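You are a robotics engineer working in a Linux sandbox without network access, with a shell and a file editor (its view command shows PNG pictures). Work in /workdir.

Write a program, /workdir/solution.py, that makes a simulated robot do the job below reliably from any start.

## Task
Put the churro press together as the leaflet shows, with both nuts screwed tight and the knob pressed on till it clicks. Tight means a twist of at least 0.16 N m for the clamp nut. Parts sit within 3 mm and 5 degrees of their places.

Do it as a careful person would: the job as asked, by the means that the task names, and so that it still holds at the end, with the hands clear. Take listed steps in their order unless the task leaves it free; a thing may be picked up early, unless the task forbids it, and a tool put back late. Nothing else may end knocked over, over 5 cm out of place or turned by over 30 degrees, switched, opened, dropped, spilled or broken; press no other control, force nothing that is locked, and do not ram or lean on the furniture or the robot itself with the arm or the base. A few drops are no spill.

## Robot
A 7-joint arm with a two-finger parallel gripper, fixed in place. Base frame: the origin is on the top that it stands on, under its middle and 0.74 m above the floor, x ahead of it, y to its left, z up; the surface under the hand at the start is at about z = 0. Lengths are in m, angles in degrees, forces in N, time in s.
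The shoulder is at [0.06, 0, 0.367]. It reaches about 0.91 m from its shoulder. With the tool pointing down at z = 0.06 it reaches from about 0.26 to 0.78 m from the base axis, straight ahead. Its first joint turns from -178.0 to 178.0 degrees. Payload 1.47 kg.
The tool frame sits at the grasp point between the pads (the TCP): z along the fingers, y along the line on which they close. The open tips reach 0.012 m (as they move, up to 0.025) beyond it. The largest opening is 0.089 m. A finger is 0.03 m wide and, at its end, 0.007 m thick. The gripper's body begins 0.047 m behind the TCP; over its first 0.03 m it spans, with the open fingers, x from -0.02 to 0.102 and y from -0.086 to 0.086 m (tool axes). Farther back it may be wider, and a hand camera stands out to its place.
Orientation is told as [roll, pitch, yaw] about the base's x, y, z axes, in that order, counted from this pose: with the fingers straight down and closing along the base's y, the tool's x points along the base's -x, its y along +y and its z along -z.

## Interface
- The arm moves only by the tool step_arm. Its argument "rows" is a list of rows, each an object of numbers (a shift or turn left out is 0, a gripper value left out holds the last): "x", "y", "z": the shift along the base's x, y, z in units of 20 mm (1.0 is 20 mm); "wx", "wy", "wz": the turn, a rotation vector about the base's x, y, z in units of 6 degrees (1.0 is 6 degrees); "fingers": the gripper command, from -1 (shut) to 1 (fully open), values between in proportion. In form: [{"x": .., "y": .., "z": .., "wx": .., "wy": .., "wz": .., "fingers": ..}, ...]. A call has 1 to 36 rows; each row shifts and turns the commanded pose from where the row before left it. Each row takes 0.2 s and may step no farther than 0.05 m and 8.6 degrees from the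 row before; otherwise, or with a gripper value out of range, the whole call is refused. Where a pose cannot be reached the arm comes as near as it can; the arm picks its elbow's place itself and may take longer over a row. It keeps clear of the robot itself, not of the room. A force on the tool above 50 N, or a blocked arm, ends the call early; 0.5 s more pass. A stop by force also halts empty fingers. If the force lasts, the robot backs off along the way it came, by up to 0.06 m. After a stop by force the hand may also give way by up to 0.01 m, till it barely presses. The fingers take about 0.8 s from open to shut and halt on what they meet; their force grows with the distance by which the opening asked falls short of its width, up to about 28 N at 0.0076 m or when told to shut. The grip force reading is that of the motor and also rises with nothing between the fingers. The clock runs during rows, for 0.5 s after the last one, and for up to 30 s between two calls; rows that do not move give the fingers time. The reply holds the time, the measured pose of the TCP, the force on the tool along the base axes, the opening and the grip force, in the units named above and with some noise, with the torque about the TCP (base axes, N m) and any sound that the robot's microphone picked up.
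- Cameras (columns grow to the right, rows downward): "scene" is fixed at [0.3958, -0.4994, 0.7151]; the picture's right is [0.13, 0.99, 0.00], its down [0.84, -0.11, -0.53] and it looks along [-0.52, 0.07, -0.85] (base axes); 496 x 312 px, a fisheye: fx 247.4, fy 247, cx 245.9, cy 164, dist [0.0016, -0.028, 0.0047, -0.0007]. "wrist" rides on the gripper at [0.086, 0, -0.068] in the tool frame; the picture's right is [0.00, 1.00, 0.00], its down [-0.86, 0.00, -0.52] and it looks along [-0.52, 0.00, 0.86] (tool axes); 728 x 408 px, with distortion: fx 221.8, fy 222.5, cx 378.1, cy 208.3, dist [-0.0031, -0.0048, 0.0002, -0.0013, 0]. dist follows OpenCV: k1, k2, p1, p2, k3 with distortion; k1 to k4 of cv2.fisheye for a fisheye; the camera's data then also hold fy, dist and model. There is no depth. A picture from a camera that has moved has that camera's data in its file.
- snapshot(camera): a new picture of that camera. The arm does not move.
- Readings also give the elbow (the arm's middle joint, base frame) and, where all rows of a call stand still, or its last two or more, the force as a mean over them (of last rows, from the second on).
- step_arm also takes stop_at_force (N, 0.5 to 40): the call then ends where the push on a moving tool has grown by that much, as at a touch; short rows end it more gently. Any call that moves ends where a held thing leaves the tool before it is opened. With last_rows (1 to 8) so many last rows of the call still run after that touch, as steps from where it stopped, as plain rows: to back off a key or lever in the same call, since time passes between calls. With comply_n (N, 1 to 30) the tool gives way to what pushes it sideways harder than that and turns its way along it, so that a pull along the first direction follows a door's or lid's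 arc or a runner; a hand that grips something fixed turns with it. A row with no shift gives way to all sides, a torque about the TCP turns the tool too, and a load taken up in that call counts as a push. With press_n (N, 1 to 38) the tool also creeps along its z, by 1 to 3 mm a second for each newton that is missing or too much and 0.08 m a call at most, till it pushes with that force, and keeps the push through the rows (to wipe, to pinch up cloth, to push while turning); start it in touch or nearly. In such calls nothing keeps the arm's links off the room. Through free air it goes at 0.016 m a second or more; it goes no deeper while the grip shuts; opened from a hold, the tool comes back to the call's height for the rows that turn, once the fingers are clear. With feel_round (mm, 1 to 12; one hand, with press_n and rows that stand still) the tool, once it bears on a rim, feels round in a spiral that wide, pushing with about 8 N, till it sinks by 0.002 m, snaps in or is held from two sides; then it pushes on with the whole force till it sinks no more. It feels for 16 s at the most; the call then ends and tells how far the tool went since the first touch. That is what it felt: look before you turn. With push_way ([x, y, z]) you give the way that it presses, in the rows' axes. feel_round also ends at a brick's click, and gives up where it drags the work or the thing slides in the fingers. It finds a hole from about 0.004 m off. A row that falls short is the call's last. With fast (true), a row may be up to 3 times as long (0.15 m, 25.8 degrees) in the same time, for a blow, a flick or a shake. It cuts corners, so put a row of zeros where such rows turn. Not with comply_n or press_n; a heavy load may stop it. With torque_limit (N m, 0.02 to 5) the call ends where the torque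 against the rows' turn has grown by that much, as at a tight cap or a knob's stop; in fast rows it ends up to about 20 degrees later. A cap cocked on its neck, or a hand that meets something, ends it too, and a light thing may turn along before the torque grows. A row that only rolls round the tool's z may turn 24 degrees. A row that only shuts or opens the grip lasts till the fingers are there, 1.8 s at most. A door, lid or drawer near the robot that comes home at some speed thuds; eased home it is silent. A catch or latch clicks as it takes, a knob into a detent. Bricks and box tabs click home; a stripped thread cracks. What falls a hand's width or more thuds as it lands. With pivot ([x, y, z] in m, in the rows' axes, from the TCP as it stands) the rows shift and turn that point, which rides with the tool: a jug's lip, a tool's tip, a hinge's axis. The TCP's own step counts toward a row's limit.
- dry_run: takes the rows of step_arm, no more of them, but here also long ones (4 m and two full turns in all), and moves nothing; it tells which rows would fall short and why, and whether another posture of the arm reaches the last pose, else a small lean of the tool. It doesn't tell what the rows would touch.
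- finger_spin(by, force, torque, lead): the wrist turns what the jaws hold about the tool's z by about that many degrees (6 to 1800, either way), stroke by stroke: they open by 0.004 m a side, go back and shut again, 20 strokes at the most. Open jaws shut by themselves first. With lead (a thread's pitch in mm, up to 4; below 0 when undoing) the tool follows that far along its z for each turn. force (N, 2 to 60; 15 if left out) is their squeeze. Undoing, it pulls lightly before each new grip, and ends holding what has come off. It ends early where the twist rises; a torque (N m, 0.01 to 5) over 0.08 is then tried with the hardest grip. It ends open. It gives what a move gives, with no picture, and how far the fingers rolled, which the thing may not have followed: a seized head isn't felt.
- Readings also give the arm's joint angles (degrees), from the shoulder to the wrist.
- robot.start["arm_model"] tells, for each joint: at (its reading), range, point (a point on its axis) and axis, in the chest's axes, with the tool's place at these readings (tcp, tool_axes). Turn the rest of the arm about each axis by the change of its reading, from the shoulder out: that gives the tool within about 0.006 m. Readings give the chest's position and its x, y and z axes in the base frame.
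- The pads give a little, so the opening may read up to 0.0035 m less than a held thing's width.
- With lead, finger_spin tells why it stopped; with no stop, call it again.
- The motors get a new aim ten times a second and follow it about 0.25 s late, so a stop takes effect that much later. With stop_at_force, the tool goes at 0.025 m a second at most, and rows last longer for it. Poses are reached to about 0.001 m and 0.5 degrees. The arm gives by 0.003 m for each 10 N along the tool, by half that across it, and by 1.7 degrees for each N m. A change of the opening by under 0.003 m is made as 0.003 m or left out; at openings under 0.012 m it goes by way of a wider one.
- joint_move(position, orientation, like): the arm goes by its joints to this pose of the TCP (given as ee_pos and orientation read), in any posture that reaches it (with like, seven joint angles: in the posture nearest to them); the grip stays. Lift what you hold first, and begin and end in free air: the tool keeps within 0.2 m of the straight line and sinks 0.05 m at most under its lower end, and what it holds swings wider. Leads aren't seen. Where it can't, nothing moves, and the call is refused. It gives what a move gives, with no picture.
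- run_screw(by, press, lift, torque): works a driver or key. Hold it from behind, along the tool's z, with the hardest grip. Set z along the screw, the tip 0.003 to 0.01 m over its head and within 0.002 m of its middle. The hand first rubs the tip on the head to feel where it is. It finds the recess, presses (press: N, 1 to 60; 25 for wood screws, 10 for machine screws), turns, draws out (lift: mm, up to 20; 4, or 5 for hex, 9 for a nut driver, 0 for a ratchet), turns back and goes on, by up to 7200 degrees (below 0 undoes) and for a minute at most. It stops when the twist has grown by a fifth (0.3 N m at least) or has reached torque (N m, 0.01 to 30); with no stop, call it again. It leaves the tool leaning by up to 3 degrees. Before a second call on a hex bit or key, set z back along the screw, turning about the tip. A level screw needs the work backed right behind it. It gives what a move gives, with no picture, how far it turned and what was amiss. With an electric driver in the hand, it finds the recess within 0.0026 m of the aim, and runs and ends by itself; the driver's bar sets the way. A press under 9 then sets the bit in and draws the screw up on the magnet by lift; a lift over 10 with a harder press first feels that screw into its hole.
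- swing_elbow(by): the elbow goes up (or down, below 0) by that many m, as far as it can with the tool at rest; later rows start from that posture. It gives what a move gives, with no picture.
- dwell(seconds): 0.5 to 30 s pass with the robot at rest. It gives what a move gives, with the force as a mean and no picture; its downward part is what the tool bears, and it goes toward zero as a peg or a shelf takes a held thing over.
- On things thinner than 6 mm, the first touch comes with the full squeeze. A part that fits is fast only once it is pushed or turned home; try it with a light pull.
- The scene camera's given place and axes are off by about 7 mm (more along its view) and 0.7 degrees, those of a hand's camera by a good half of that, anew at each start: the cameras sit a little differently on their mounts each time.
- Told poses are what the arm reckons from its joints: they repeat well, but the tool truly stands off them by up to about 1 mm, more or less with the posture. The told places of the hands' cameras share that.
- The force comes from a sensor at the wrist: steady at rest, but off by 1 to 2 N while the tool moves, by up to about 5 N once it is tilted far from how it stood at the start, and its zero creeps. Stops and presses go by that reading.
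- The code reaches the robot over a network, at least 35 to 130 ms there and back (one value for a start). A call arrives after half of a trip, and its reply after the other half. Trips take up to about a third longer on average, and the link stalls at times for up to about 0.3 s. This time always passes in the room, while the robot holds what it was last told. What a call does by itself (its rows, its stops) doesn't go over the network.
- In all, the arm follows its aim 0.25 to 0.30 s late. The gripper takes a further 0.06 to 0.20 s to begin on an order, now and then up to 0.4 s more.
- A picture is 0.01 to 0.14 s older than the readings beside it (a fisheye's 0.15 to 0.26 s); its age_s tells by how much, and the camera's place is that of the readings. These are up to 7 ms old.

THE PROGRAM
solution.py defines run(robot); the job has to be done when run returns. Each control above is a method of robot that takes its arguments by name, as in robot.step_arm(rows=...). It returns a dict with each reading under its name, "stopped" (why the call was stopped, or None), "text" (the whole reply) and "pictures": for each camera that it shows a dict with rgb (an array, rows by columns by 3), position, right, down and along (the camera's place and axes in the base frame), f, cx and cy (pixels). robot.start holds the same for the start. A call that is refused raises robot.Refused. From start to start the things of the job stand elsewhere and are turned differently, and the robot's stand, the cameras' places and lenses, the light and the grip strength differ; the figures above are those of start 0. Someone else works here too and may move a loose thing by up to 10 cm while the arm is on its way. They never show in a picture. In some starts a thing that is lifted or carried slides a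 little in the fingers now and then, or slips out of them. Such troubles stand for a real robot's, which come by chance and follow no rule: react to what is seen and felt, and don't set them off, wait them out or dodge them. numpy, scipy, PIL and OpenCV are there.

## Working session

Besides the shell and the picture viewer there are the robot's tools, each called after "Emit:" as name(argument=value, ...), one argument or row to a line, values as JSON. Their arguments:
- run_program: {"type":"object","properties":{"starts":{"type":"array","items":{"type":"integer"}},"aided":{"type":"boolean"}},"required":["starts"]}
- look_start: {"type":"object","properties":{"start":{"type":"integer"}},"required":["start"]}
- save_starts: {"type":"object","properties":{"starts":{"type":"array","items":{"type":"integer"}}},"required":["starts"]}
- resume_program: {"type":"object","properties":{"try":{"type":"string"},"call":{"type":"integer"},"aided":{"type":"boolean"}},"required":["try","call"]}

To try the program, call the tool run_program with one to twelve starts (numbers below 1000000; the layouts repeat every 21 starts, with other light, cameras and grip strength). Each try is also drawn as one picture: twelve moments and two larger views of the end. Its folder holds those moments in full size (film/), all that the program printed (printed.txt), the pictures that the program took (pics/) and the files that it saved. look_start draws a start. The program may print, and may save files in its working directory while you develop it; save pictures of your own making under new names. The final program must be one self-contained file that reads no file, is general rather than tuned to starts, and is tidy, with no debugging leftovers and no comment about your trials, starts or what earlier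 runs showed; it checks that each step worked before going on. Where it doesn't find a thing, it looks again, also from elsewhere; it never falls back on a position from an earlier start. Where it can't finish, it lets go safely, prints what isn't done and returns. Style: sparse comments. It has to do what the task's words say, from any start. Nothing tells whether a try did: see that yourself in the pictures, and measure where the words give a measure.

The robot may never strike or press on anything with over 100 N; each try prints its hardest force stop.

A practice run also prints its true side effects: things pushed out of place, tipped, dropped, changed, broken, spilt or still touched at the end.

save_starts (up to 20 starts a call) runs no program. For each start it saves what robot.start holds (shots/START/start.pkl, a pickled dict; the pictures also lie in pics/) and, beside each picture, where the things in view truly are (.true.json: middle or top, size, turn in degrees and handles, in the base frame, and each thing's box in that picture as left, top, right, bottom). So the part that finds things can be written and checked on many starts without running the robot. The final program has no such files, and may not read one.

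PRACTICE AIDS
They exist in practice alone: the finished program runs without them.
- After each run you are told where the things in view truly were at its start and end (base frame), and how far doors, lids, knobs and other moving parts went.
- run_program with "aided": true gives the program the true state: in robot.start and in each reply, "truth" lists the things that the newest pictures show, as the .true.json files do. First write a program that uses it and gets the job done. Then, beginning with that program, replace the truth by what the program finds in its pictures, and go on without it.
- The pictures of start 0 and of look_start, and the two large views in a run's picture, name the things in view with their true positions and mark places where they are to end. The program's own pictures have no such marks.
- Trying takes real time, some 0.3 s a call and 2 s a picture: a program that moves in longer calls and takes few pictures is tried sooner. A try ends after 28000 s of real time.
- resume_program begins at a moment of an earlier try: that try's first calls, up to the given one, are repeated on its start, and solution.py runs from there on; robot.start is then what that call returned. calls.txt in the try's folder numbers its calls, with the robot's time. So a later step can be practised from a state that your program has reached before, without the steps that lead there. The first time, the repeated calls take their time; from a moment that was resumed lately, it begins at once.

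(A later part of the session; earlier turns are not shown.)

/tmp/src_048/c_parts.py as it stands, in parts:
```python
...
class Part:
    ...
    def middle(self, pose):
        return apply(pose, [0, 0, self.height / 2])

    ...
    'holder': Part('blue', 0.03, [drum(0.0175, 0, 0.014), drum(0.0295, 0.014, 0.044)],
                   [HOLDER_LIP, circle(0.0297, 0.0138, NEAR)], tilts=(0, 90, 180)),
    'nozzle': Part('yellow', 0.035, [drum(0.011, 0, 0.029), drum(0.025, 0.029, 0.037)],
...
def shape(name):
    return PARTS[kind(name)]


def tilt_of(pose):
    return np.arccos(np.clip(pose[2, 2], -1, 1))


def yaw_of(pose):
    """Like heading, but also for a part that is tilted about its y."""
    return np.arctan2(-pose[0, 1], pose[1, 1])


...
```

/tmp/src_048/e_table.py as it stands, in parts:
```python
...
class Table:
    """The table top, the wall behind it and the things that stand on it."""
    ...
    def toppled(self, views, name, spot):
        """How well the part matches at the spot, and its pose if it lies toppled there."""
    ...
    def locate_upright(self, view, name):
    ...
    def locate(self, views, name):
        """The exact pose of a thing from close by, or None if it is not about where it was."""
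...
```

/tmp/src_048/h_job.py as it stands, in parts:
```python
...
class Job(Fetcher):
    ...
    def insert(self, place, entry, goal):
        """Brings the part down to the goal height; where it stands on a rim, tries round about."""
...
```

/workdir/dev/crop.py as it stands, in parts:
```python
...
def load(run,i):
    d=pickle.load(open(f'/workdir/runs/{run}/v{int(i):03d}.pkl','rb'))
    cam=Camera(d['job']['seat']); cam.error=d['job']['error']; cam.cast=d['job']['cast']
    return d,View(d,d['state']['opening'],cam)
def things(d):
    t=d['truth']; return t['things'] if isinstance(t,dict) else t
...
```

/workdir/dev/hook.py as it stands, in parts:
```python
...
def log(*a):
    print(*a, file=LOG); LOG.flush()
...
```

```bash
cd /workdir && cat > dev/spins.py <<'E'
import re,sys,glob,numpy as np
rows=[]
for f in sorted(glob.glob('/workdir/runs/0[34]*/log.txt')):
    prev=None
    for l in open(f):
        m=re.match(r'\s+#(\d+) (\w+).* t ([\d.]+) \[([^]]*)\] \[([^]]*)\] F \[([^]]*)\].* op ([\d.]+) ([\d.]+) J \[([^]]*)\](.*)',l)
        if not m: continue
        p=np.array(eval(m[4])); 
        if m[2]=='finge' and prev is not None:
            d=p-prev[0]
            rows.append((np.hypot(*d[:2])*1e3,d[2]*1e3,np.hypot(*p[:2]),f.split('/')[3],m[1],m[7],prev[1],m[9],m[10][:120]))
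        prev=(p,m[9])
print(len(rows))
rows.sort(key=lambda r:-r[0])
for r in rows[:28]: print('%.1f %.1f r%.3f'%r[:3],*r[3:])
import collections
print(collections.Counter(re.sub(r'[\d.]+','#',r[8]) for r in rows))
E
python3 dev/spins.py; n=$(grep -n '! screw_down' runs/048_start258/log.txt | head -1 | cut -d: -f1); tail -n +$n runs/048_start258/log.txt | grep -v '^   #' | cut -c1-200 | head -30
```

```text
794
7.0 4.8 r0.332 048_start258 385 0.0168 41, -34, -8, 158, -5, 56, -72 46, -36, -12, 157, -7, 58, -23  ['fingers rolled: 226.0', 'strokes: 2', 'stopped: the grip shut on nothing']
5.6 12.8 r0.342 048_start258 403 0.0 34, -34, -1, 158, -1, 56, 1 68, -40, -33, 154, -24, 63, -101  ['fingers rolled: 210.0', 'strokes: 4', 'stopped: the grip shut on nothing']
5.5 -1.3 r0.331 048_start258 442 0.034 -8, -42, 39, 157, 29, 61, 146 4, -39, 29, 159, 21, 58, 128  ['fingers rolled: 296.0', 'strokes: 4', 'stopped: it turns too hard, or the strokes slip, at about 0.13 N m']
5.5 -0.2 r0.332 048_start258 436 0.0144 19, -34, 14, 158, 9, 55, 53 12, -36, 20, 159, 14, 57, 109  ['fingers rolled: 600.0', 'strokes: 5']
5.5 -0.2 r0.331 048_start258 454 0.0144 39, -33, -6, 158, -4, 55, 4 17, -35, 15, 159, 11, 56, 51  ['fingers rolled: 600.0', 'strokes: 7']
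5.4 14.1 r0.340 048_start258 394 0.0 38, -34, -5, 158, -4, 56, 3 34, -34, -1, 155, 0, 59, 2  ['fingers rolled: 180.0', 'strokes: 2', 'stopped: the grip shut on nothing']
4.8 1.1 r0.331 048_start258 439 0.014 12, -35, 21, 158, 14, 56, 109 -7, -44, 38, 158, 30, 62, 146  ['fingers rolled: 600.0', 'strokes: 6']
4.5 -0.5 r0.332 048_start258 427 0.0144 18, -34, 14, 158, 10, 56, 52 10, -37, 23, 158, 16, 57, 106  ['fingers rolled: 600.0', 'strokes: 5']
4.0 0.4 r0.332 048_start258 433 0.0144 -10, -43, 42, 157, 31, 62, 154 19, -35, 14, 159, 9, 56, 53  ['fingers rolled: 600.0', 'strokes: 5']
3.9 -0.2 r0.332 048_start258 424 0.0144 41, -34, -8, 158, -5, 56, 5 18, -36, 14, 158, 10, 57, 52  ['fingers rolled: 600.0', 'strokes: 5']
3.6 0.0 r0.332 048_start258 430 0.0144 9, -35, 24, 158, 16, 57, 107 -10, -43, 41, 157, 30, 63, 154  ['fingers rolled: 600.0', 'strokes: 4']
2.9 -2.7 r0.544 031_start45 391 0.0445 11, 7, -1, 120, 0, 53, 106 11, 7, 0, 120, 1, 53, 98  ['fingers rolled: 551.0', 'strokes: 5', 'stopped: the twist at the wrist rose to the torque asked for']
2.8 -2.7 r0.330 032_start53 307 0.0448 -8, -43, 36, 158, 27, 63, 140 22, -35, 7, 159, 5, 57, 38  ['fingers rolled: 600.0', 'strokes: 5']
2.6 -2.2 r0.544 031_start45 389 0.0445 8, 7, 3, 120, -1, 54, 46 12, 7, 0, 120, 0, 52, 106  ['fingers rolled: 600.0', 'strokes: 5']
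2.5 -3.3 r0.330 032_start53 305 0.0448 33, -36, -4, 159, -2, 57, -76 -8, -44, 36, 158, 27, 62, 140  ['fingers rolled: 600.0', 'strokes: 4']
2.5 -0.8 r0.419 039_start121 492 0.0444 -44, -12, -16, 140, -4, 52, -11 -42, -11, -18, 139, -4, 52, 49  ['fingers rolled: 600.0', 'strokes: 5']
2.5 -2.0 r0.445 048_start254 411 0.0447 1, -11, 0, 140, 0, 52, -13 -4, -12, 4, 140, 2, 51, 45  ['fingers rolled: 600.0', 'strokes: 5']
2.5 -1.2 r0.301 048_start251 492 0.0448 -4, -47, -20, 164, -16, 62, 57 -16, -44, -9, 164, -7, 60, 107  ['fingers rolled: 600.0', 'strokes: 4']
2.4 -2.3 r0.515 048_start250 434 0.0476 -20, 5, -23, 123, 2, 53, 104 -21, 5, -21, 123, 2, 52, 44  ['fingers rolled: 333.0', 'strokes: 4', 'stopped: the twist at the wrist rose to the torque asked for']
2.4 -1.3 r0.301 048_start251 495 0.0448 -15, -44, -8, 164, -7, 60, 108 -1, -47, -23, 164, -19, 62, 77  ['fingers rolled: 374.0', 'strokes: 4', 'stopped: the twist at the wrist rose to the torque asked for']
2.4 -1.7 r0.301 048_start251 489 0.0448 6, -50, -29, 163, -24, 65, 4 -4, -46, -20, 163, -16, 63, 56  ['fingers rolled: 600.0', 'strokes: 5']
2.3 -2.5 r0.419 038_start100 362 0.0443 -46, -12, -15, 140, -4, 51, 109 -41, -12, -19, 141, -5, 50, 71  ['fingers rolled: 370.0', 'strokes: 4', 'stopped: the twist at the wrist rose to the torque asked for']
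2.3 -3.6 r0.390 040_start209 397 0.0444 -77, -22, 29, 147, 13, 52, 97 -87, -24, 38, 148, 19, 52, 125  ['fingers rolled: 421.0', 'strokes: 5', 'stopped: the twist at the wrist rose to the torque asked for']
2.2 -2.3 r0.445 048_start254 414 0.0447 -4, -11, 5, 140, 2, 51, 46 -9, -11, 10, 140, 3, 51, 105  ['fingers rolled: 600.0', 'strokes: 5']
2.2 -2.1 r0.387 042_start222 491 0.0465 -67, -60, 64, 147, 53, 78, 58 -82, -91, 64, 144, 69, 105, 110  ['fingers rolled: 434.0', 'strokes: 5', 'stopped: the twist at the wrist rose to the torque asked for']
2.2 -2.3 r0.401 032_start53 353 0.0448 7, -23, 44, 144, 19, 54, 148 26, -18, 27, 144, 9, 52, 37  ['fingers rolled: 600.0', 'strokes: 5']
2.2 -3.0 r0.474 048_start250 359 0.0476 -51, -1, -10, 129, 0, 52, -74 -39, -1, -22, 129, -1, 52, -13  ['fingers rolled: 600.0', 'strokes: 5']
2.2 -1.7 r0.473 039_start124 381 0.0475 -36, -1, -26, 129, -1, 52, 47 -33, 0, -28, 129, 0, 52, 107  ['fingers rolled: 600.0', 'strokes: 5']
Counter({" ['fingers rolled: #', 'strokes: #']": 520, " ['fingers rolled: #', 'strokes: #', 'stopped: the twist at the wrist rose to the torque asked for']": 268, " ['fingers rolled: #', 'strokes: #', 'stopped: the grip shut on nothing']": 3, " ['fingers rolled: #', 'strokes: #', 'stopped: it turns too hard, or the strokes slip, at about # N m']": 1, " ['heard: thud', 'fingers rolled: #', 'strokes: #', 'stopped: the grip shut on nothing']": 1, " ['fingers rolled: #', 'strokes: #', 'stopped: the arm has no room for the strokes']": 1})
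! screw_down Failed the first nut does not screw down
! put_in Failed the first nut does not screw down
> mend first nut
> regrip first nut
< regrip False
< mend False
> take first nut
> hover_over first nut ()
> search first nut
> survey 14
< survey (v75 v76 v77 v78 v79 v80 v81)
> survey -14
< survey (v82 v83 v84 v85 v86 v87 v88)
> survey 0
< survey (v89 v90 v91 v92 v93 v94 v95)
< search True
> drag first nut
! drag Failed there is no room to take the first nut
! hover_over Failed there is no room to take the first nut
! take Failed there is no room to take the first nut
> mend first nut
> follow_stand
< follow_stand None
< mend False
> take first nut
> hover_over first nut ()
> drag first nut
! drag Failed there is no room to take the first nut
! hover_over Failed there is no room to take the first nut
! take Failed there is no room to take the first nut
```

```bash
cd /workdir && cat dev/off.py; cat src/d_vision.py
```

```text
import sys,pickle,glob,numpy as np
for d in sorted(glob.glob('/workdir/runs/'+sys.argv[1])):
    fs=sorted(glob.glob(d+'/v*.pkl')); last={}
    for f in fs[-45:]:
        p=pickle.load(open(f,'rb'))
        for t in p['truth'] or []: last[t['name']]=np.array(t['centre'])
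    if last.get('palm knob',[0,0,0])[2]<0.26: continue
    s=last['press stand']; est=p['job']['table']['things']['stand'][:2,3]
    print(d[-12:],'est %4.1f'%(1e3*np.linalg.norm(est-s[:2])),' '.join('%s %.1f'%(n.split()[1][:4],1e3*np.linalg.norm(last[n][:2]-s[:2])) for n in ('drip pan','bridge plate','nozzle holder','star nozzle','seal ring','dough barrel','dough plunger','stop collar','palm knob') if n in last and np.linalg.norm(last[n][:2]-s[:2])<0.02))

# ---------------------------------------------------------------- seeing

HUES = {'wood': (0.28, -0.32), 'grey': (0.0, 0.0), 'teal': (-0.26, 0.02), 'blue': (-0.2, 0.42), 'olive': (0.04, -0.4),
        'green': (-0.35, -0.42), 'red': (0.7, -0.14), 'yellow': (0.2, -0.92)}  # log(R/G), log(B/G)
CELL = 0.002


class Camera:
    """The wrist camera: its told seat on the hand, the error of that, and its colour cast."""

    def __init__(self, seat):
        self.seat = seat
        self.error = np.eye(4)
        self.cast = np.zeros(2)

    def balance(self, views):
        """Finds the cast under which both the table's wood and the room's grey show."""
        hues = np.vstack([view.hues[view.steep & (view.open_view > 0)][::41] for view in views])

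        def like(colour, cast, reach=0.07):
            return hues[np.linalg.norm(hues - HUES[colour] - cast, axis=1) < reach] - HUES[colour]

        self.cast = max(product(np.arange(-0.4, 0.41, 0.04), repeat=2),
                        key=lambda cast: len(like('wood', cast)) * len(like('grey', cast)))
        for reach in (0.15, 0.12):
            self.cast = np.median(like('wood', self.cast, reach), axis=0)


def told_pose(picture):
    axes = Rotation.from_matrix(np.array([picture[k] for k in ('right', 'down', 'along')]).T)
    return frame(picture['position'], axes.as_matrix())


class View:
    def __init__(self, picture, opening, camera):
        self.camera, self.told = camera, told_pose(picture)
        self.hand = self.told @ inverse(camera.seat)
        self.lens = np.array([[picture['f'], 0, picture['cx']], [0, picture['fy'], picture['cy']], [0, 0, 1]])
        self.size = picture['rgb'].shape[1::-1]
        maps = cv2.initUndistortRectifyMap(self.lens, np.array(picture['dist'], float), None, self.lens,
                                           self.size, cv2.CV_32FC1)
        self.rgb = cv2.remap(np.asarray(picture['rgb'], np.uint8), *maps, cv2.INTER_CUBIC,
                             borderMode=cv2.BORDER_REPLICATE)
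        self.open_view = np.zeros(self.size[::-1], np.uint8)
        self.open_view[3:-32, 3:-3] = 1
        fingers = finger_spheres(round(opening, 3))
        for side in (-1, 1):
            for section in range(6):
                spheres = fingers[fingers[:, 1] * side > 0][4 * section:4 * section + 8]
                self.hide(apply(self.hand, box_points(spheres)))

    @property
    def pose(self):
        return self.told @ self.camera.error

    def project(self, points, pose=None):
        pose = self.pose if pose is None else pose
        local = (points - pose[:3, 3]) @ pose[:3, :3] @ self.lens.T
        return local[..., :2] / np.maximum(local[..., 2:], 0.01)

    def hide(self, points, mask=None):
        """Marks the hull of these points as not to be looked at."""
        hull = cv2.convexHull(self.project(points).clip(-9000, 9000).astype(np.int32))
        cv2.fillConvexPoly(self.open_view if mask is None else mask, hull, 0)

    def shows(self, pixels):
        x, y = np.moveaxis(pixels.round().clip(0, np.array(self.size) - 1).astype(int), -1, 0)
        return self.open_view[y, x] > 0

    @cached_property
    def steep(self):
        """Where the picture looks down steeply enough to tell places on the table."""
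        pixels = np.dstack(np.meshgrid(np.arange(self.size[0]), np.arange(self.size[1]), [1]))
        rays = pixels @ (self.told[:3, :3] @ inverse(self.lens)).T
        return rays[..., 2] < -np.clip(self.told[2, 3] / 0.9, 0.25, 0.53) * np.linalg.norm(rays, axis=2)

    @cached_property
    def lab(self):
        return cv2.cvtColor(self.rgb.astype(np.float32) / 255, cv2.COLOR_RGB2Lab)

    @cached_property
    def log_rgb(self):
        return np.log(cv2.GaussianBlur(self.rgb.astype(np.float32), (0, 0), 0.7) + 8)

    @property
    def hues(self):
        return self.log_rgb[..., ::2] - self.log_rgb[..., 1:2]

    @cached_property
    def colours(self):
        """For each colour a map of where it shows."""
        rgb = self.log_rgb
        red, blue = np.moveaxis(self.hues - np.float32(self.camera.cast), 2, 0)
        nearest = np.argmin([(red - r) ** 2 + (blue - b) ** 2 for r, b in HUES.values()], axis=0)
        maps = {name: nearest == i for i, name in enumerate(HUES)}
        wood = (maps['wood'] & (self.open_view > 0)).astype(np.float32)
        light = rgb[..., 1]
        around = cv2.blur(light * wood, (81, 81)) + 0.01 * (light * wood).sum() / (wood.sum() + 1)
        light = light - around / (cv2.blur(wood, (81, 81)) + 0.01)
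        maps['dark'], maps['pale'] = maps['grey'] & (light < 0.1), maps['grey'] & (light > 0.1)
        maps['yellow'] |= (self.rgb[..., 1] > 235) & (blue < -0.06)
        maps['bright line'] = (cv2.morphologyEx(rgb[..., 2], cv2.MORPH_TOPHAT, np.ones((9, 9))) / 0.5).clip(0, 1)
        return {name: (255 * m).astype(np.uint8) for name, m in maps.items()}


def box_points(spheres):
    corners = np.array([[x, y, z] for x in (-1, 1) for y in (-1, 1) for z in (-1, 1)])
    return (spheres[:, None, :3] + corners * spheres[:, None, 3:]).reshape(-1, 3)


class Map:
    """A square of the table seen from straight above, put together from views."""

    def __init__(self, views, middle, reach, blind=()):
        self.views, self.count = views, int(2 * reach / CELL)
        self.corner = np.array(middle[:2]) - reach
        self.grid = self.corner + CELL * np.dstack(np.meshgrid(*[np.arange(self.count)] * 2))
        self.masks = [view.open_view * view.steep for view in views]
        for view, mask in zip(views, self.masks):
            for points in blind:
                if (((points - view.pose[:3, 3]) @ view.pose[:3, 2]) > 0.02).all():
                    view.hide(points, mask)

    def layer(self, colour, level, only=None):
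        """How much of the colour lies at that height, and by how many views each cell is seen."""
        sums = np.zeros((self.count, self.count, 2), np.float32)
        plane = np.array([[CELL, 0, self.corner[0]], [0, CELL, self.corner[1]], [0, 0, level], [0, 0, 1]])
        for view, mask in zip(self.views, self.masks):
            if only in (None, view):
                sums += cv2.warpPerspective(np.dstack([view.colours[colour] * mask, 255 * mask]),
                                            view.lens @ (inverse(view.pose) @ plane)[:3], (self.count, self.count),
                                            flags=cv2.INTER_LINEAR | cv2.WARP_INVERSE_MAP)
        return sums[..., 0] / np.maximum(sums[..., 1], 1), sums[..., 1] / 255

    def covers(self, name, pose):
        """The share of the part's outline that would be in view."""
        part = shape(name)
        cells = (apply(pose, part.edges[:, :3])[None, :, :2] - self.corner) / CELL
        return (sample(self.layer(part.colour, part.level)[1], cells) > 0.5).mean()

    def find(self, name, allowed, lift=0.0):
        """The best match of the part's colour and shape: its score, up to 1, and its pose."""
        part = shape(name)
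        colour, seen = self.layer(part.colour, part.level + lift)
        seen = seen.clip(0, 1)
        span = int((np.hypot(*part.half) + 0.014) / CELL)
        offsets = CELL * np.dstack(np.meshgrid(*[np.arange(-span, span + 1)] * 2))
        free, best = allowed(self.grid), (0.0, flat(*self.corner))
        for yaw in np.radians(np.arange(0, 180, 4) if shape(name).long else [0]):
            depth = outside(offsets, column(flat(0, 0, yaw), part.half, 0, part.corner))
            if part.hole:
                depth = np.maximum(depth, part.hole - np.hypot(offsets[..., 0], offsets[..., 1]))
            inner, outer = np.float32(depth < 0), np.float32((depth > 0.003) & (depth < 0.014))
            inner, outer = inner / inner.sum(), outer / outer.sum()
            score = free * correlate((colour - 0.5) * seen, inner - outer)
            cell = np.unravel_index(score.argmax(), score.shape)
            if score[cell] > best[0]:
                best = (float(score[cell]), flat(*self.grid[cell], yaw, lift))
        return best

    def study(self, name, allowed, lift=0.0):
        """The way of lying whose outline best matches the part's colour in each view: its score and pose."""
        part, middle, level = shape(name), self.corner + CELL * self.count / 2, 0.015 + lift
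        layers = [(view.pose[:3, 3], *self.layer(part.flank, level, view)) for view in self.views]
        layers = [(eye, colour * seen, seen) for eye, colour, seen in layers if seen.mean() > 0.3]
        free, best = allowed(self.grid), (0.0, flat(*middle))
        for tilt in part.tilts:
            for yaw in np.radians(np.arange(0, 360, 5) if 0 < tilt < 3 else [0]):
                common, either = np.zeros((2, self.count, self.count))
                for eye, colour, seen in layers:
                    inner = shadow(part, raised(part.resting(middle, yaw, tilt), lift), eye, level)
                    rim = cv2.dilate(inner, np.ones((11, 11))) - inner
                    common += correlate(colour, inner)
                    either += correlate(0.8 * seen + 0.2, inner) + correlate(colour, rim)
                score = free * common / (either + 1)
                cell = np.unravel_index(score.argmax(), score.shape)
                if score[cell] > best[0]:
                    best = (float(score[cell]), raised(part.resting(self.grid[cell], yaw, tilt), lift))
        return best


def correlate(image, kernel):
    return cv2.filter2D(image, -1, kernel, borderType=cv2.BORDER_CONSTANT)


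def shadow(part, pose, eye, level):
    """The map cells round the part's middle that it covers at that height, seen from the eye."""
    hulls = [apply(pose, hull) - eye for hull in part.hulls]
    hulls = [(eye + hull * (level - eye[2]) / hull[:, 2:] - part.middle(pose))[:, :2] / CELL for hull in hulls]
    span = int(min(abs(np.vstack(hulls)).max(), 60)) + 6
    fine = np.zeros((8 * span + 4, 8 * span + 4), np.float32)
    for hull in hulls:
        cv2.fillConvexPoly(fine, cv2.convexHull(np.int32(4 * (hull + span) + 2)), 1.0)
    return cv2.resize(fine, None, fx=0.25, fy=0.25, interpolation=cv2.INTER_AREA)


def outside(points, obstacle):
    """Signed level distance of points from an obstacle."""
    x, y, yaw, half_x, half_y, corner = obstacle[:6]
    local = abs((points - [x, y]) @ about_z(yaw)[:2, :2]) - [half_x, half_y]
    return np.linalg.norm(local.clip(0), axis=-1) + local.max(axis=-1).clip(None, 0) - corner


def twist(values):
    return frame(values[:3], rotation(values[3:6]))


def trace(view, edges, pose):
    """The model's visible edge points, their pixels and their normals in the picture."""
    points, normals = apply(pose, edges[:, :3]), edges[:, 3:6] @ pose[:3, :3].T
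    pixels = view.project(points)
    along = view.project(points + 1e-4 * np.cross(pose[:3, 2], normals)) - pixels
    across = along[:, ::-1] * [1, -1] / (np.linalg.norm(along, axis=1, keepdims=True) + 1e-12)
    facing = ((view.pose[:3, 3] - points) * normals).sum(axis=1)
    keep = (facing * edges[:, 6] >= 0) & view.shows(pixels)
    return edges[keep, :3], pixels[keep], across[keep]


def sample(image, pixels):
    pixels = pixels.astype(np.float32)
    return cv2.remap(image, pixels[..., 0], pixels[..., 1], cv2.INTER_CUBIC, borderMode=cv2.BORDER_REPLICATE)


def nearest_edges(view, pixels, across, reach):
    """How far along each normal the picture has an edge, and how strong that is."""
    steps = np.arange(-reach - 2, reach + 2.01, 0.25)
    lines = pixels[:, None] + across[:, None] * steps[:, None]
    along = (across[:, ::-1] * [1, -1])[:, None]
    profile = np.mean([sample(view.lab, lines + side * along) for side in (-0.8, 0, 0.8)], axis=0)
    slope = 4 * np.linalg.norm(gaussian_filter1d(profile, 2, axis=1, order=1), axis=2)
    before, middle, after = slope[:, :-2], slope[:, 1:-1], slope[:, 2:]
    peaks = (middle >= before) & (middle > after) & (abs(steps[1:-1]) <= reach)
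    best = np.arange(len(pixels)), (peaks * middle * np.exp(-(steps[1:-1] / reach) ** 2)).argmax(axis=1)
    fine = 0.125 * (before - after)[best] / np.minimum((before - 2 * middle + after)[best], -1e-9)
    darkness = (18 / (profile[..., 0].mean(axis=1).clip(0) + 1)).clip(1, 2.5)
    return steps[1:-1][best[1]] + fine * peaks[best], (middle * peaks)[best] * darkness


def contrast(view, edges, pose):
    """How strongly most of these edges show."""
    _, pixels, across = trace(view, edges, pose)
    return np.median(nearest_edges(view, pixels, across, 1.5)[1]) if len(pixels) else 0.0


def colour_share(view, colour, points):
    pixels = view.project(points)
    shown = view.shows(pixels)
    return (sample(view.colours[colour], pixels[None])[0] / 255 * shown).sum() / max(shown.sum(), 1)


def unmoved(before, after, edges, pose):
    """Whether the edges of a held part lie in the later view where they lay in the earlier."""
    _, pixels, across = trace(before, edges, pose)
    (first, strength), (second, _) = (nearest_edges(view, pixels, across, 2) for view in (before, after))
    same = abs(first - second) < 0.6
    sets = [(strength > 3) & (abs(across[:, axis]) > 0.7) for axis in (0, 1)]
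    return all(same[chosen].mean() > 0.6 for chosen in sets if chosen.any())


def best_placed(view, edges, poses):
    """Of these poses, which lie near one another, the one that puts the model on the strongest edges."""
    middle = poses[len(poses) // 2]
    points, _, across = trace(view, edges, middle)
    if len(points) < 8:
        return middle
    pixels = view.project(np.array([apply(pose, points) for pose in poses]))
    step = sample(view.lab, pixels + 0.7 * across) - sample(view.lab, pixels - 0.7 * across)
    return poses[np.sqrt(np.linalg.norm(step, axis=-1)).mean(axis=1).argmax()]


def around(pose, reach):
    line = np.linspace(-reach, reach, 2 * int(reach / 0.0008) + 1)
    return [shifted(pose, [x, y]) for x in line for y in line]


def fit(views, edges, pose, spread, basis=None, reaches=(3, 2, 1.5), seat_spread=None):
    """Lays the model's edges on those in the views, moving it within the spread of each axis of the basis.

    With seat_spread the camera's seat is corrected too. Returns the pose and the share of edges that match.
    """
    camera = views[0].camera
    basis = pose if basis is None else basis
    local, seat = inverse(basis) @ pose, camera.error
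    spread = np.r_[spread, np.zeros(6) if seat_spread is None else seat_spread]
    free = np.flatnonzero(spread)

    def unpack(x):
        values = np.zeros(12)
        values[free] = x * spread[free]
        return basis @ twist(values[:6]) @ local, seat @ twist(values[6:])

    def misses(x):
        model, error = unpack(x)
        return np.concatenate([((view.project(apply(model, points), view.told @ error) - found) * across).sum(axis=1)
                               for view, points, found, across in matches])

    x = np.zeros(len(free))
    for reach in reaches:
        matches, tried = [], 0
        for view in views:
            points, pixels, across = trace(view, edges, pose)
            if len(points):
                offset, strength = nearest_edges(view, pixels, across, reach)
                good = strength > 1.5
                matches.append((view, points[good], (pixels + across * offset[:, None])[good], across[good]))
                tried += len(points)
        if tried < 12:
            return pose, 0.0
        slopes = np.array([misses(x + step) - misses(x) for step in 0.01 * np.eye(len(x))]).T / 0.01
        for scale in (reach, reach / 2, reach / 4, reach / 4):
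            miss = misses(x)
            weighted = slopes.T / (1 + (miss / scale) ** 2)
            x = x - np.linalg.solve(weighted @ slopes + np.eye(len(x)), weighted @ miss + x)
        pose, camera.error = unpack(x)
    return pose, (abs(misses(x)) < 0.7).sum() / tried


STRAIGHT, ASKEW = [0.0004, 0.0003, 0.003, 0.003, 0.005, 0.005], [0.003, 0.0005, 0.003, 0.005, 0.08, 0.01]


def fit_held(view, edges, pose, spread):
    return fit([view], edges, pose, spread, view.hand @ frame([0, 0, 0.015]))


def slid_to(view, edges, pose):
    """Where a held part has slid: straight down between the pads, unless another way fits clearly better."""
    pads = view.hand @ frame([0, 0, 0.015])

    def best(xs, zs, tilts, spread):
        poses = [pads @ frame([x, 0, z], rotation([0, tilt, 0])) @ inverse(pads) @ pose
                 for x, z, tilt in product(xs, zs, np.radians(tilts))]
        return fit_held(view, edges, best_placed(view, edges, poses), spread)

    straight = best([0], np.arange(-0.004, 0.012, 0.0005), [0], STRAIGHT)
    askew = best(np.linspace(-0.008, 0.008, 17), np.linspace(-0.006, 0.01, 17), np.linspace(-12, 12, 9), ASKEW)
    return askew if askew[1] > straight[1] + 0.15 else straight
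```

```bash
cd /workdir && cat dev/vm.py | head -60; cat dev/crop.py; grep -n -A4 '> locate' runs/048_start255/log.txt | grep -v '   #' | sed -n '13,90p' | cut -c1-140
```

```text
import sys,pickle,cv2,numpy as np,glob
# vm.py out cols scale crop(0/1) run:idx,idx ...
out,cols,sc,crop=sys.argv[1],int(sys.argv[2]),float(sys.argv[3]),int(sys.argv[4]); T=[]
for a in sys.argv[5:]:
    run,idx=a.split(':')
    for i in idx.split(','):
        im=pickle.load(open(f'/workdir/runs/{run}/v{int(i):03d}.pkl','rb'))['rgb'][...,::-1]
        if crop: im=im[60:408,190:550]
        im=cv2.resize(im,None,fx=sc,fy=sc,interpolation=cv2.INTER_CUBIC if sc>1 else cv2.INTER_AREA)
        cv2.putText(im,run+':'+i,(3,12),0,.45,(0,255,255)); T.append(im)
while len(T)%cols: T.append(T[0]*0)
cv2.imwrite(out,np.vstack([np.hstack(T[i:i+cols]) for i in range(0,len(T),cols)]))
import sys,pickle,cv2,numpy as np
sys.path.insert(0,'/workdir')
import importlib.util
src=''.join(open(f).read() for f in sorted(__import__('glob').glob('/workdir/src/[a-z]_*.py')))
exec(src)
def load(run,i):
    d=pickle.load(open(f'/workdir/runs/{run}/v{int(i):03d}.pkl','rb'))
    cam=Camera(d['job']['seat']); cam.error=d['job']['error']; cam.cast=d['job']['cast']
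    return d,View(d,d['state']['opening'],cam)
def things(d):
    t=d['truth']; return t['things'] if isinstance(t,dict) else t
if __name__=='__main__':
    out,name,cols,half=sys.argv[1],sys.argv[2],int(sys.argv[3]),int(sys.argv[4]); T=[]
    for a in sys.argv[5:]:
        run,idx=a.split(':')
        for i in idx.split(','):
            d,v=load(run,i)
            c=min([np.array(t['centre']) for t in things(d) if name in t['name']],key=lambda c:np.linalg.norm(c-v.hand[:3,3]))
            p=v.project(c)
            im=cv2.getRectSubPix(v.rgb,(2*half,2*half),tuple(map(float,p)))[...,::-1]
            im=cv2.resize(im,(240,240),interpolation=cv2.INTER_CUBIC)
            im=np.uint8(255*(im/255.)**0.7)
            cv2.putText(im,run[-8:]+':'+i,(3,12),0,.45,(0,255,255)); T.append(im)
    while len(T)%cols: T.append(T[0]*0)
    cv2.imwrite(out,np.vstack([np.hstack(T[i:i+cols]) for i in range(0,len(T),cols)]))
170:> locate (v22 v23) holder
171-  fit <622.7 225.6 0.0 h-0.0 t0.0> inhand <-1.7 -2.9 105.7 h-158.6 t179.9> 0.97
172-  fit <622.7 225.6 0.0 h-0.0 t0.0> inhand <-1.7 -2.9 105.7 h-158.6 t179.9> 0.97
173-< locate <622.7 225.6 0.0 h-0.0 t0.0>
174-< hover_over (<622.7 225.6 46.1 h-158.5 t180.0> ((0 0) 0.3759 0.059 0.025 0.012 True) True)
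--
241:> locate (v32 v33) holder
242-  fit <605.0 157.8 0.0 h-0.0 t0.0> inhand <0.1 2.1 106.1 h-163.7 t179.8> 0.36
243-  fit <605.0 157.7 0.0 h-0.0 t0.0> inhand <0.1 2.1 106.1 h-163.7 t179.8> 0.40
244-< locate <605.0 157.7 0.0 h-0.0 t0.0>
245-< hover_over (<605.0 157.7 46.1 h-163.6 t180.0> ((0 0) 0.2861 0.059 0.025 0.012 True) True)
--
261:> locate (v35 v36) holder
262-  fit <605.6 158.5 0.0 h-0.0 t0.0> inhand <10.0 -0.5 105.3 h-163.8 t170.3> 0.42
263-  fit <596.3 146.3 0.0 h-0.0 t0.0> inhand <-2.2 8.6 107.4 h-163.8 t170.3> 0.48
264-< locate <632.4 170.5 29.5 h-155.0 t90.0>
--
274:> locate (v37 v38) holder
275-  fit <606.0 159.6 0.0 h-155.0 t0.0> inhand <11.0 -1.0 100.9 h0.2 t170.3> 0.47
276-  fit <605.8 159.5 0.0 h-155.0 t0.0> inhand <10.8 -1.0 101.0 h0.2 t170.3> 0.49
277-< locate <632.1 167.8 29.5 h-160.0 t90.0>
278-< hover_over (<601.5 156.6 42.2 h-160.0 t170.0> ((0 0) 3.142 0.059 0.02045 0.018 False) False)
--
294:> locate (v40 v41) holder
295-  fit <604.4 156.8 0.0 h-160.0 t0.0> inhand <9.4 1.5 101.2 h-0.3 t170.1> 0.34
296-  fit <604.0 157.4 0.0 h-160.0 t0.0> inhand <9.3 0.8 101.2 h-0.3 t170.1> 0.39
297-< locate <633.7 164.9 29.5 h-165.0 t90.0>
298-< hover_over (<602.2 156.5 42.2 h-165.0 t170.0> ((0 0) 3.142 0.059 0.02045 0.018 False) False)
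--
314:> locate (v43 v44) holder
315-  fit <605.0 156.4 0.0 h-165.0 t0.0> inhand <9.2 0.9 100.8 h-0.1 t170.2> 0.49
316-  fit <605.1 156.5 0.0 h-165.0 t0.0> inhand <9.3 0.8 100.8 h-0.1 t170.2> 0.47
317-< locate <631.4 167.5 29.5 h-155.0 t90.0>
318-< hover_over (<601.8 153.7 42.2 h-155.0 t170.0> ((0 0) 3.142 0.059 0.02045 0.018 False) False)
--
334:> locate (v46 v47) holder
335-  fit <608.5 158.6 0.0 h-155.0 t0.0> inhand <-2.5 -1.4 103.1 h-0.0 t170.1> 0.45
336-  fit <608.4 158.6 0.0 h-155.0 t0.0> inhand <-2.6 -1.4 103.0 h-0.0 t170.1> 0.45
337-< locate <608.5 158.6 0.0 h-155.0 t0.0>
--
347:> locate (v48 v49) holder
348-  fit <607.7 158.2 0.0 h-155.0 t0.0> inhand <-0.5 -0.7 106.3 h21.0 t179.8> 0.42
349-  fit <607.9 157.8 0.0 h-155.0 t0.0> inhand <-0.7 -0.3 106.3 h21.0 t179.8> 0.44
350-< locate <607.9 157.8 0.0 h-155.0 t0.0>
351-< hover_over (<607.9 157.8 46.1 h-133.9 t180.0> ((0 0) 3.51 0.059 0.025 0.012 True) True)
--
367:> locate (v51 v52) holder
368-  fit <616.5 144.4 0.0 h-155.0 t0.0> inhand <11.9 10.3 105.1 h-38.7 t179.6> 0.44
369-  fit <616.2 141.7 0.0 h-155.0 t0.0> inhand <12.3 13.0 105.1 h-38.7 t179.6> 0.49
370-< locate <616.2 141.7 0.0 h-155.0 t0.0>
371-< hover_over (<616.2 141.7 46.1 h166.1 t180.0> ((0 0) 8.745 0.059 0.025 0.012 True) True)
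--
388:> locate (v54 v55) holder
389-  fit <614.5 141.0 0.0 h-155.0 t0.0> inhand <-1.9 -2.4 105.9 h49.2 t179.9> 0.41
390-  fit <614.4 140.9 0.0 h-155.0 t0.0> inhand <-2.0 -2.5 105.9 h49.2 t179.9> 0.37
391-< locate <614.5 141.0 0.0 h-155.0 t0.0>
392-< hover_over (<614.5 141.0 46.1 h-105.7 t180.0> ((0 0) 4.002 0.059 0.025 0.012 True) True)
--
452:> locate (v64 v65) holder
453-  fit <626.9 140.2 0.0 h-0.0 t0.0> inhand <-1.2 2.5 105.8 h164.0 t179.7> 0.65
454-  fit <626.9 140.2 0.0 h-0.0 t0.0> inhand <-1.2 2.5 105.8 h164.0 t179.7> 0.63
455-< locate <626.9 140.2 0.0 h-0.0 t0.0>
456-< hover_over (<626.9 140.2 46.1 h164.0 t180.0> ((0 0) 6.005 0.059 0.025 0.012 True) True)
--
677:> locate (v87 v88) holder
678-  fit <345.7 125.7 0.0 h41.2 t0.0> inhand <2.7 6.1 106.2 h163.8 t179.8> 0.62
679-  fit <345.7 125.7 0.0 h41.2 t0.0> inhand <2.7 6.1 106.2 h163.8 t179.8> 0.60
680-< locate <345.7 125.7 0.0 h41.2 t0.0>
681-< hover_over (<345.7 125.7 46.1 h-155.1 t180.0> ((0 0) -0.2836 0.059 0.025 0.012 True) True)
--
897:> locate (v110 v111) holder
898-  fit <341.4 126.8 0.0 h41.1 t0.0> inhand <-1.2 3.6 105.9 h164.1 t179.8> 0.49
899-  fit <341.4 126.8 0.0 h41.1 t0.0> inhand <-1.2 3.6 105.9 h164.1 t179.8> 0.49
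900-< locate <341.4 126.8 0.0 h41.1 t0.0>
901-< hover_over (<341.4 126.8 46.1 h-155.0 t180.0> ((0 0) -0.2804 0.059 0.025 0.012 True) True)
--
1206:> locate (v145 v146) holder
1207-  fit <343.1 130.7 0.0 h40.8 t0.0> inhand <0.8 1.1 106.4 h164.0 t179.6> 0.44
```

```bash
cd /workdir && sed -i "s/\[HOLDER_LIP, circle(0.0297, 0.0138, NEAR)\], tilts=(0, 90, 180))/[HOLDER_LIP, circle(0.0297, 0.0138, NEAR)], tilts=(0, 48, 90, 180))/" src/c_parts.py && cat > dev/loc.py <<'E'
import sys,re,glob,copy
sys.path.insert(0,'/workdir/dev')
from crop import *
pat,name=sys.argv[1],sys.argv[2]
key={'holder':'nozzle holder','nozzle':'star nozzle','plunger':'plunger'}.get(name,name)
for f in sorted(glob.glob(f'/workdir/runs/{pat}/log.txt')):
    run=f.split('/')[3]
    for m in re.finditer(r'> locate \(v(\d+) v(\d+)\) ([\w ]*'+name+r')\n',open(f).read()):
        try: (d0,v0),(d1,v1)=load(run,m[1]),load(run,m[2])
        except Exception as e: continue
        if not d1['truth']: continue
        t=Table(); t.__dict__.update(copy.deepcopy(d1['job']['table']))
        n=m[3]
        if n not in t.things: continue
        up,share=t.locate_upright(v1,n)
        spot=shape(n).middle(t.things[n])[:2]
        sc,ly=t.toppled([v0,v1],n,spot)
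        pose=t.locate([v0,v1],n)
        tr=[x for x in things(d1) if key in x['name']]
        if not tr: print(run,m[2],'no truth'); continue
        tr=min(tr,key=lambda x:np.linalg.norm(np.array(x['centre'])[:2]-spot))
        if pose is None: print(run,m[2],'None share %.2f study %.2f'%(share,sc),tr['centre'],tr['tilt']); continue
        print(run,m[2],'share %.2f study %.2f %s'%(share,sc,ly is not None and round(np.degrees(tilt_of(ly)))),'-> tilt %d true %d'%(round(np.degrees(tilt_of(pose))),tr['tilt']),'err',np.round(1e3*(shape(n).middle(pose)-tr['centre']),1),'yaw %.0f'%np.degrees(yaw_of(pose)),tr['yaw'])
E
python3 dev/loc.py '04[0-8]_*' holder; python3 dev/crop.py /tmp/h.png holder 6 60 048_start255:23,33,36,49,65,88,111,146,34,66,89,67
```

```text
040_start121 33 share 0.97 study 0.77 False -> tilt 0 true 0 err [-0.  1.  0.] yaw -0 -169.0
040_start203 23 share 0.99 study 0.90 False -> tilt 0 true 0 err [0.6 0.5 0. ] yaw -0 -78.0
040_start204 40 share 0.95 study 0.88 False -> tilt 0 true 0 err [ 0.4 -0.9  0. ] yaw -0 1.0
040_start205 27 share 0.97 study 0.85 False -> tilt 0 true 0 err [0.3 0.7 0. ] yaw -0 -169.0
040_start206 26 share 0.96 study 0.87 False -> tilt 0 true 0 err [-1.6 -1.3  0. ] yaw -0 -119.0
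040_start207 34 share 0.97 study 0.74 False -> tilt 0 true 0 err [ 0.2 -0.8  0. ] yaw -0 -102.0
040_start208 37 share 0.96 study 0.87 False -> tilt 0 true 0 err [-0.4 -0.5  0. ] yaw -0 176.0
040_start209 33 share 0.88 study 0.89 False -> tilt 0 true 0 err [0.4 1.5 0. ] yaw -0 21.0
040_start210 26 share 0.95 study 0.83 False -> tilt 0 true 0 err [-0.5 -0.5  0. ] yaw -0 0.0
040_start211 23 share 1.00 study 0.87 False -> tilt 0 true 0 err [0.4 0.4 0. ] yaw -0 62.0
040_start211 26 share 0.97 study 0.75 False -> tilt 0 true 0 err [-0.   0.8  0. ] yaw 13 75.0
040_start212 26 share 0.97 study 0.87 False -> tilt 0 true 0 err [-0.2 -0.9  0. ] yaw -0 -158.0
040_start213 25 share 0.94 study 0.85 False -> tilt 0 true 0 err [-0.4 -0.4  0. ] yaw -0 121.0
042_start211 23 share 1.00 study 0.87 False -> tilt 0 true 0 err [0.3 0.4 0. ] yaw -0 62.0
042_start211 26 share 0.96 study 0.76 False -> tilt 0 true 0 err [-0.3  0.6  0. ] yaw 13 74.0
042_start214 26 share 0.97 study 0.88 False -> tilt 0 true 0 err [-0.9 -1.1  0. ] yaw -0 18.0
042_start215 27 share 0.95 study 0.83 False -> tilt 0 true 0 err [-0.  -0.5  0. ] yaw -0 163.0
042_start216 23 share 0.96 study 0.90 False -> tilt 0 true 0 err [-0.3 -1.   0. ] yaw -0 -51.0
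042_start217 23 share 0.72 study 0.91 False -> tilt 0 true 0 err [-1.1 -2.4  0. ] yaw -0 -165.0
042_start218 29 share 0.96 study 0.76 False -> tilt 0 true 0 err [0.2 0.6 0. ] yaw -0 143.0
042_start219 30 share 0.94 study 0.85 False -> tilt 0 true 0 err [ 0.7 -0.1  0. ] yaw -0 144.0
042_start220 37 share 0.96 study 0.88 False -> tilt 0 true 0 err [ 0.3 -0.3  0. ] yaw -0 -164.0
042_start221 27 share 0.91 study 0.82 False -> tilt 0 true 0 err [1.8 0.3 0. ] yaw -0 26.0
042_start221 30 share 0.97 study 0.80 False -> tilt 0 true 0 err [ 1.3 -0.1  0. ] yaw 0 26.0
042_start222 26 share 1.00 study 0.87 False -> tilt 0 true 0 err [1. 0. 0.] yaw -0 -153.0
042_start222 29 share 0.96 study 0.79 False -> tilt 0 true 0 err [0.1 0.6 0. ] yaw 6 -146.0
042_start223 27 share 0.97 study 0.86 False -> tilt 0 true 0 err [-1.7 -0.2  0. ] yaw -0 126.0
042_start224 26 share 0.96 study 0.86 False -> tilt 0 true 0 err [0.1 0.1 0. ] yaw -0 -78.0
044_start235 26 share 0.96 study 0.88 False -> tilt 0 true 0 err [-0.6 -0.8  0. ] yaw -0 18.0
044_start236 39 share 0.96 study 0.84 False -> tilt 0 true 0 err [0.5 0.8 0. ] yaw -0 163.0
044_start237 23 share 0.97 study 0.90 False -> tilt 0 true 0 err [-0.5  0.7  0. ] yaw -0 -51.0
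044_start238 27 share 0.95 study 0.90 False -> tilt 0 true 0 err [0.3 0.1 0. ] yaw -0 -165.0
044_start239 26 share 0.95 study 0.74 False -> tilt 0 true 0 err [0.3 0.5 0. ] yaw -0 144.0
044_start240 24 share 0.95 study 0.86 False -> tilt 0 true 0 err [ 0.1 -0.   0. ] yaw -0 144.0
044_start241 27 share 0.97 study 0.85 False -> tilt 0 true 0 err [1.1 0.2 0. ] yaw -0 -164.0
044_start242 23 share 0.95 study 0.69 False -> tilt 0 true 0 err [-0.5  0.6  0. ] yaw -0 26.0
044_start242 26 share 0.95 study 0.70 False -> tilt 0 true 0 err [-1.  0.  0.] yaw -1 25.0
044_start243 26 share 1.00 study 0.88 False -> tilt 0 true 0 err [ 0.2 -0.5  0. ] yaw -0 -153.0
044_start243 29 share 0.94 study 0.82 False -> tilt 0 true 0 err [ 0.1 -0.2  0. ] yaw 7 -146.0
044_start244 37 share 0.96 study 0.86 False -> tilt 0 true 0 err [-0.7 -1.   0. ] yaw -0 126.0
044_start245 23 share 0.97 study 0.88 False -> tilt 0 true 0 err [ 1.1 -0.4  0. ] yaw -0 -78.0
044_start246 27 share 0.90 study 0.91 False -> tilt 0 true 0 err [ 0.1 -0.7  0. ] yaw -0 1.0
048_start247 27 share 0.97 study 0.84 False -> tilt 0 true 0 err [-0.5  0.9  0. ] yaw -0 -169.0
048_start248 28 share 0.96 study 0.88 False -> tilt 0 true 0 err [ 0.1 -1.6  0. ] yaw -0 -119.0
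048_start249 26 share 0.96 study 0.85 False -> tilt 0 true 0 err [-0.3 -1.2  0. ] yaw -0 -102.0
048_start250 30 share 0.96 study 0.81 False -> tilt 0 true 0 err [-1.  -0.6  0. ] yaw -0 176.0
048_start251 37 share 0.97 study 0.86 False -> tilt 0 true 0 err [-0.1  0.1  0. ] yaw -0 21.0
048_start252 28 share 0.95 study 0.83 False -> tilt 0 true 0 err [-0.  -0.4  0. ] yaw -0 0.0
048_start253 29 share 1.00 study 0.87 False -> tilt 0 true 0 err [ 1.1 -0.2  0. ] yaw -0 62.0
048_start253 32 share 0.95 study 0.74 False -> tilt 0 true 0 err [0.7 0.4 0. ] yaw 14 76.0
048_start254 26 share 0.99 study 0.82 False -> tilt 0 true 0 err [-0.3 -0.6  0. ] yaw -0 -158.0
048_start255 23 share 0.97 study 0.84 False -> tilt 0 true 0 err [-0.3  0.6  0. ] yaw -0 121.0
048_start255 33 share 0.40 study 0.91 48 -> tilt 48 true 47 err [0.5 1.5 0.7] yaw -40 71.0
048_start255 36 share 0.48 study 0.90 48 -> tilt 48 true 48 err [-0.5  0.2  0.7] yaw -25 71.0
048_start255 38 share 0.49 study 0.91 48 -> tilt 48 true 48 err [-1.5  1.2  0.7] yaw -25 71.0
048_start255 41 share 0.39 study 0.90 48 -> tilt 48 true 48 err [-0.5  0.2  0.7] yaw -30 71.0
048_start255 44 share 0.49 study 0.88 48 -> tilt 48 true 48 err [-1.5  1.2  0.7] yaw -30 71.0
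048_start255 47 share 0.45 study 0.94 48 -> tilt 48 true 48 err [-0.5  0.2  0.7] yaw -25 70.0
048_start255 49 share 0.44 study 0.95 48 -> tilt 48 true 48 err [1.  1.1 0.7] yaw -25 70.0
048_start255 52 share 0.49 study 0.90 48 -> tilt 48 true 48 err [0.4 1.3 0.7] yaw -45 61.0
048_start255 55 share 0.41 study 0.95 48 -> tilt 48 true 48 err [-0.3  1.2  0.7] yaw -35 61.0
048_start255 65 share 0.65 study 0.87 48 -> tilt 0 true 47 err [ 3.9 -1.8 -5. ] yaw -0 52.0
048_start255 88 share 0.62 study 0.89 48 -> tilt 48 true 48 err [1.  1.  0.7] yaw 10 95.0
048_start255 111 share 0.49 study 0.88 48 -> tilt 48 true 48 err [0.2 0.4 0.7] yaw 15 99.0
048_start255 146 share 0.44 study 0.89 48 -> tilt 48 true 48 err [-0.2  0.2  0.7] yaw 20 104.0
048_start255 170 share 0.33 study 0.88 48 -> tilt 48 true 48 err [0.8 0.2 0.7] yaw 25 106.0
048_start255 173 share 0.47 study 0.88 48 -> tilt 48 true 48 err [0.8 0.2 0.7] yaw 25 106.0
048_start256 26 share 0.97 study 0.89 False -> tilt 0 true 0 err [-1.  -0.5  0. ] yaw -0 18.0
048_start257 26 share 0.96 study 0.83 False -> tilt 0 true 0 err [ 0.8 -0.5  0. ] yaw -0 163.0
048_start258 23 share 0.96 study 0.88 False -> tilt 0 true 0 err [ 0.4 -0.1  0. ] yaw -0 -51.0
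```

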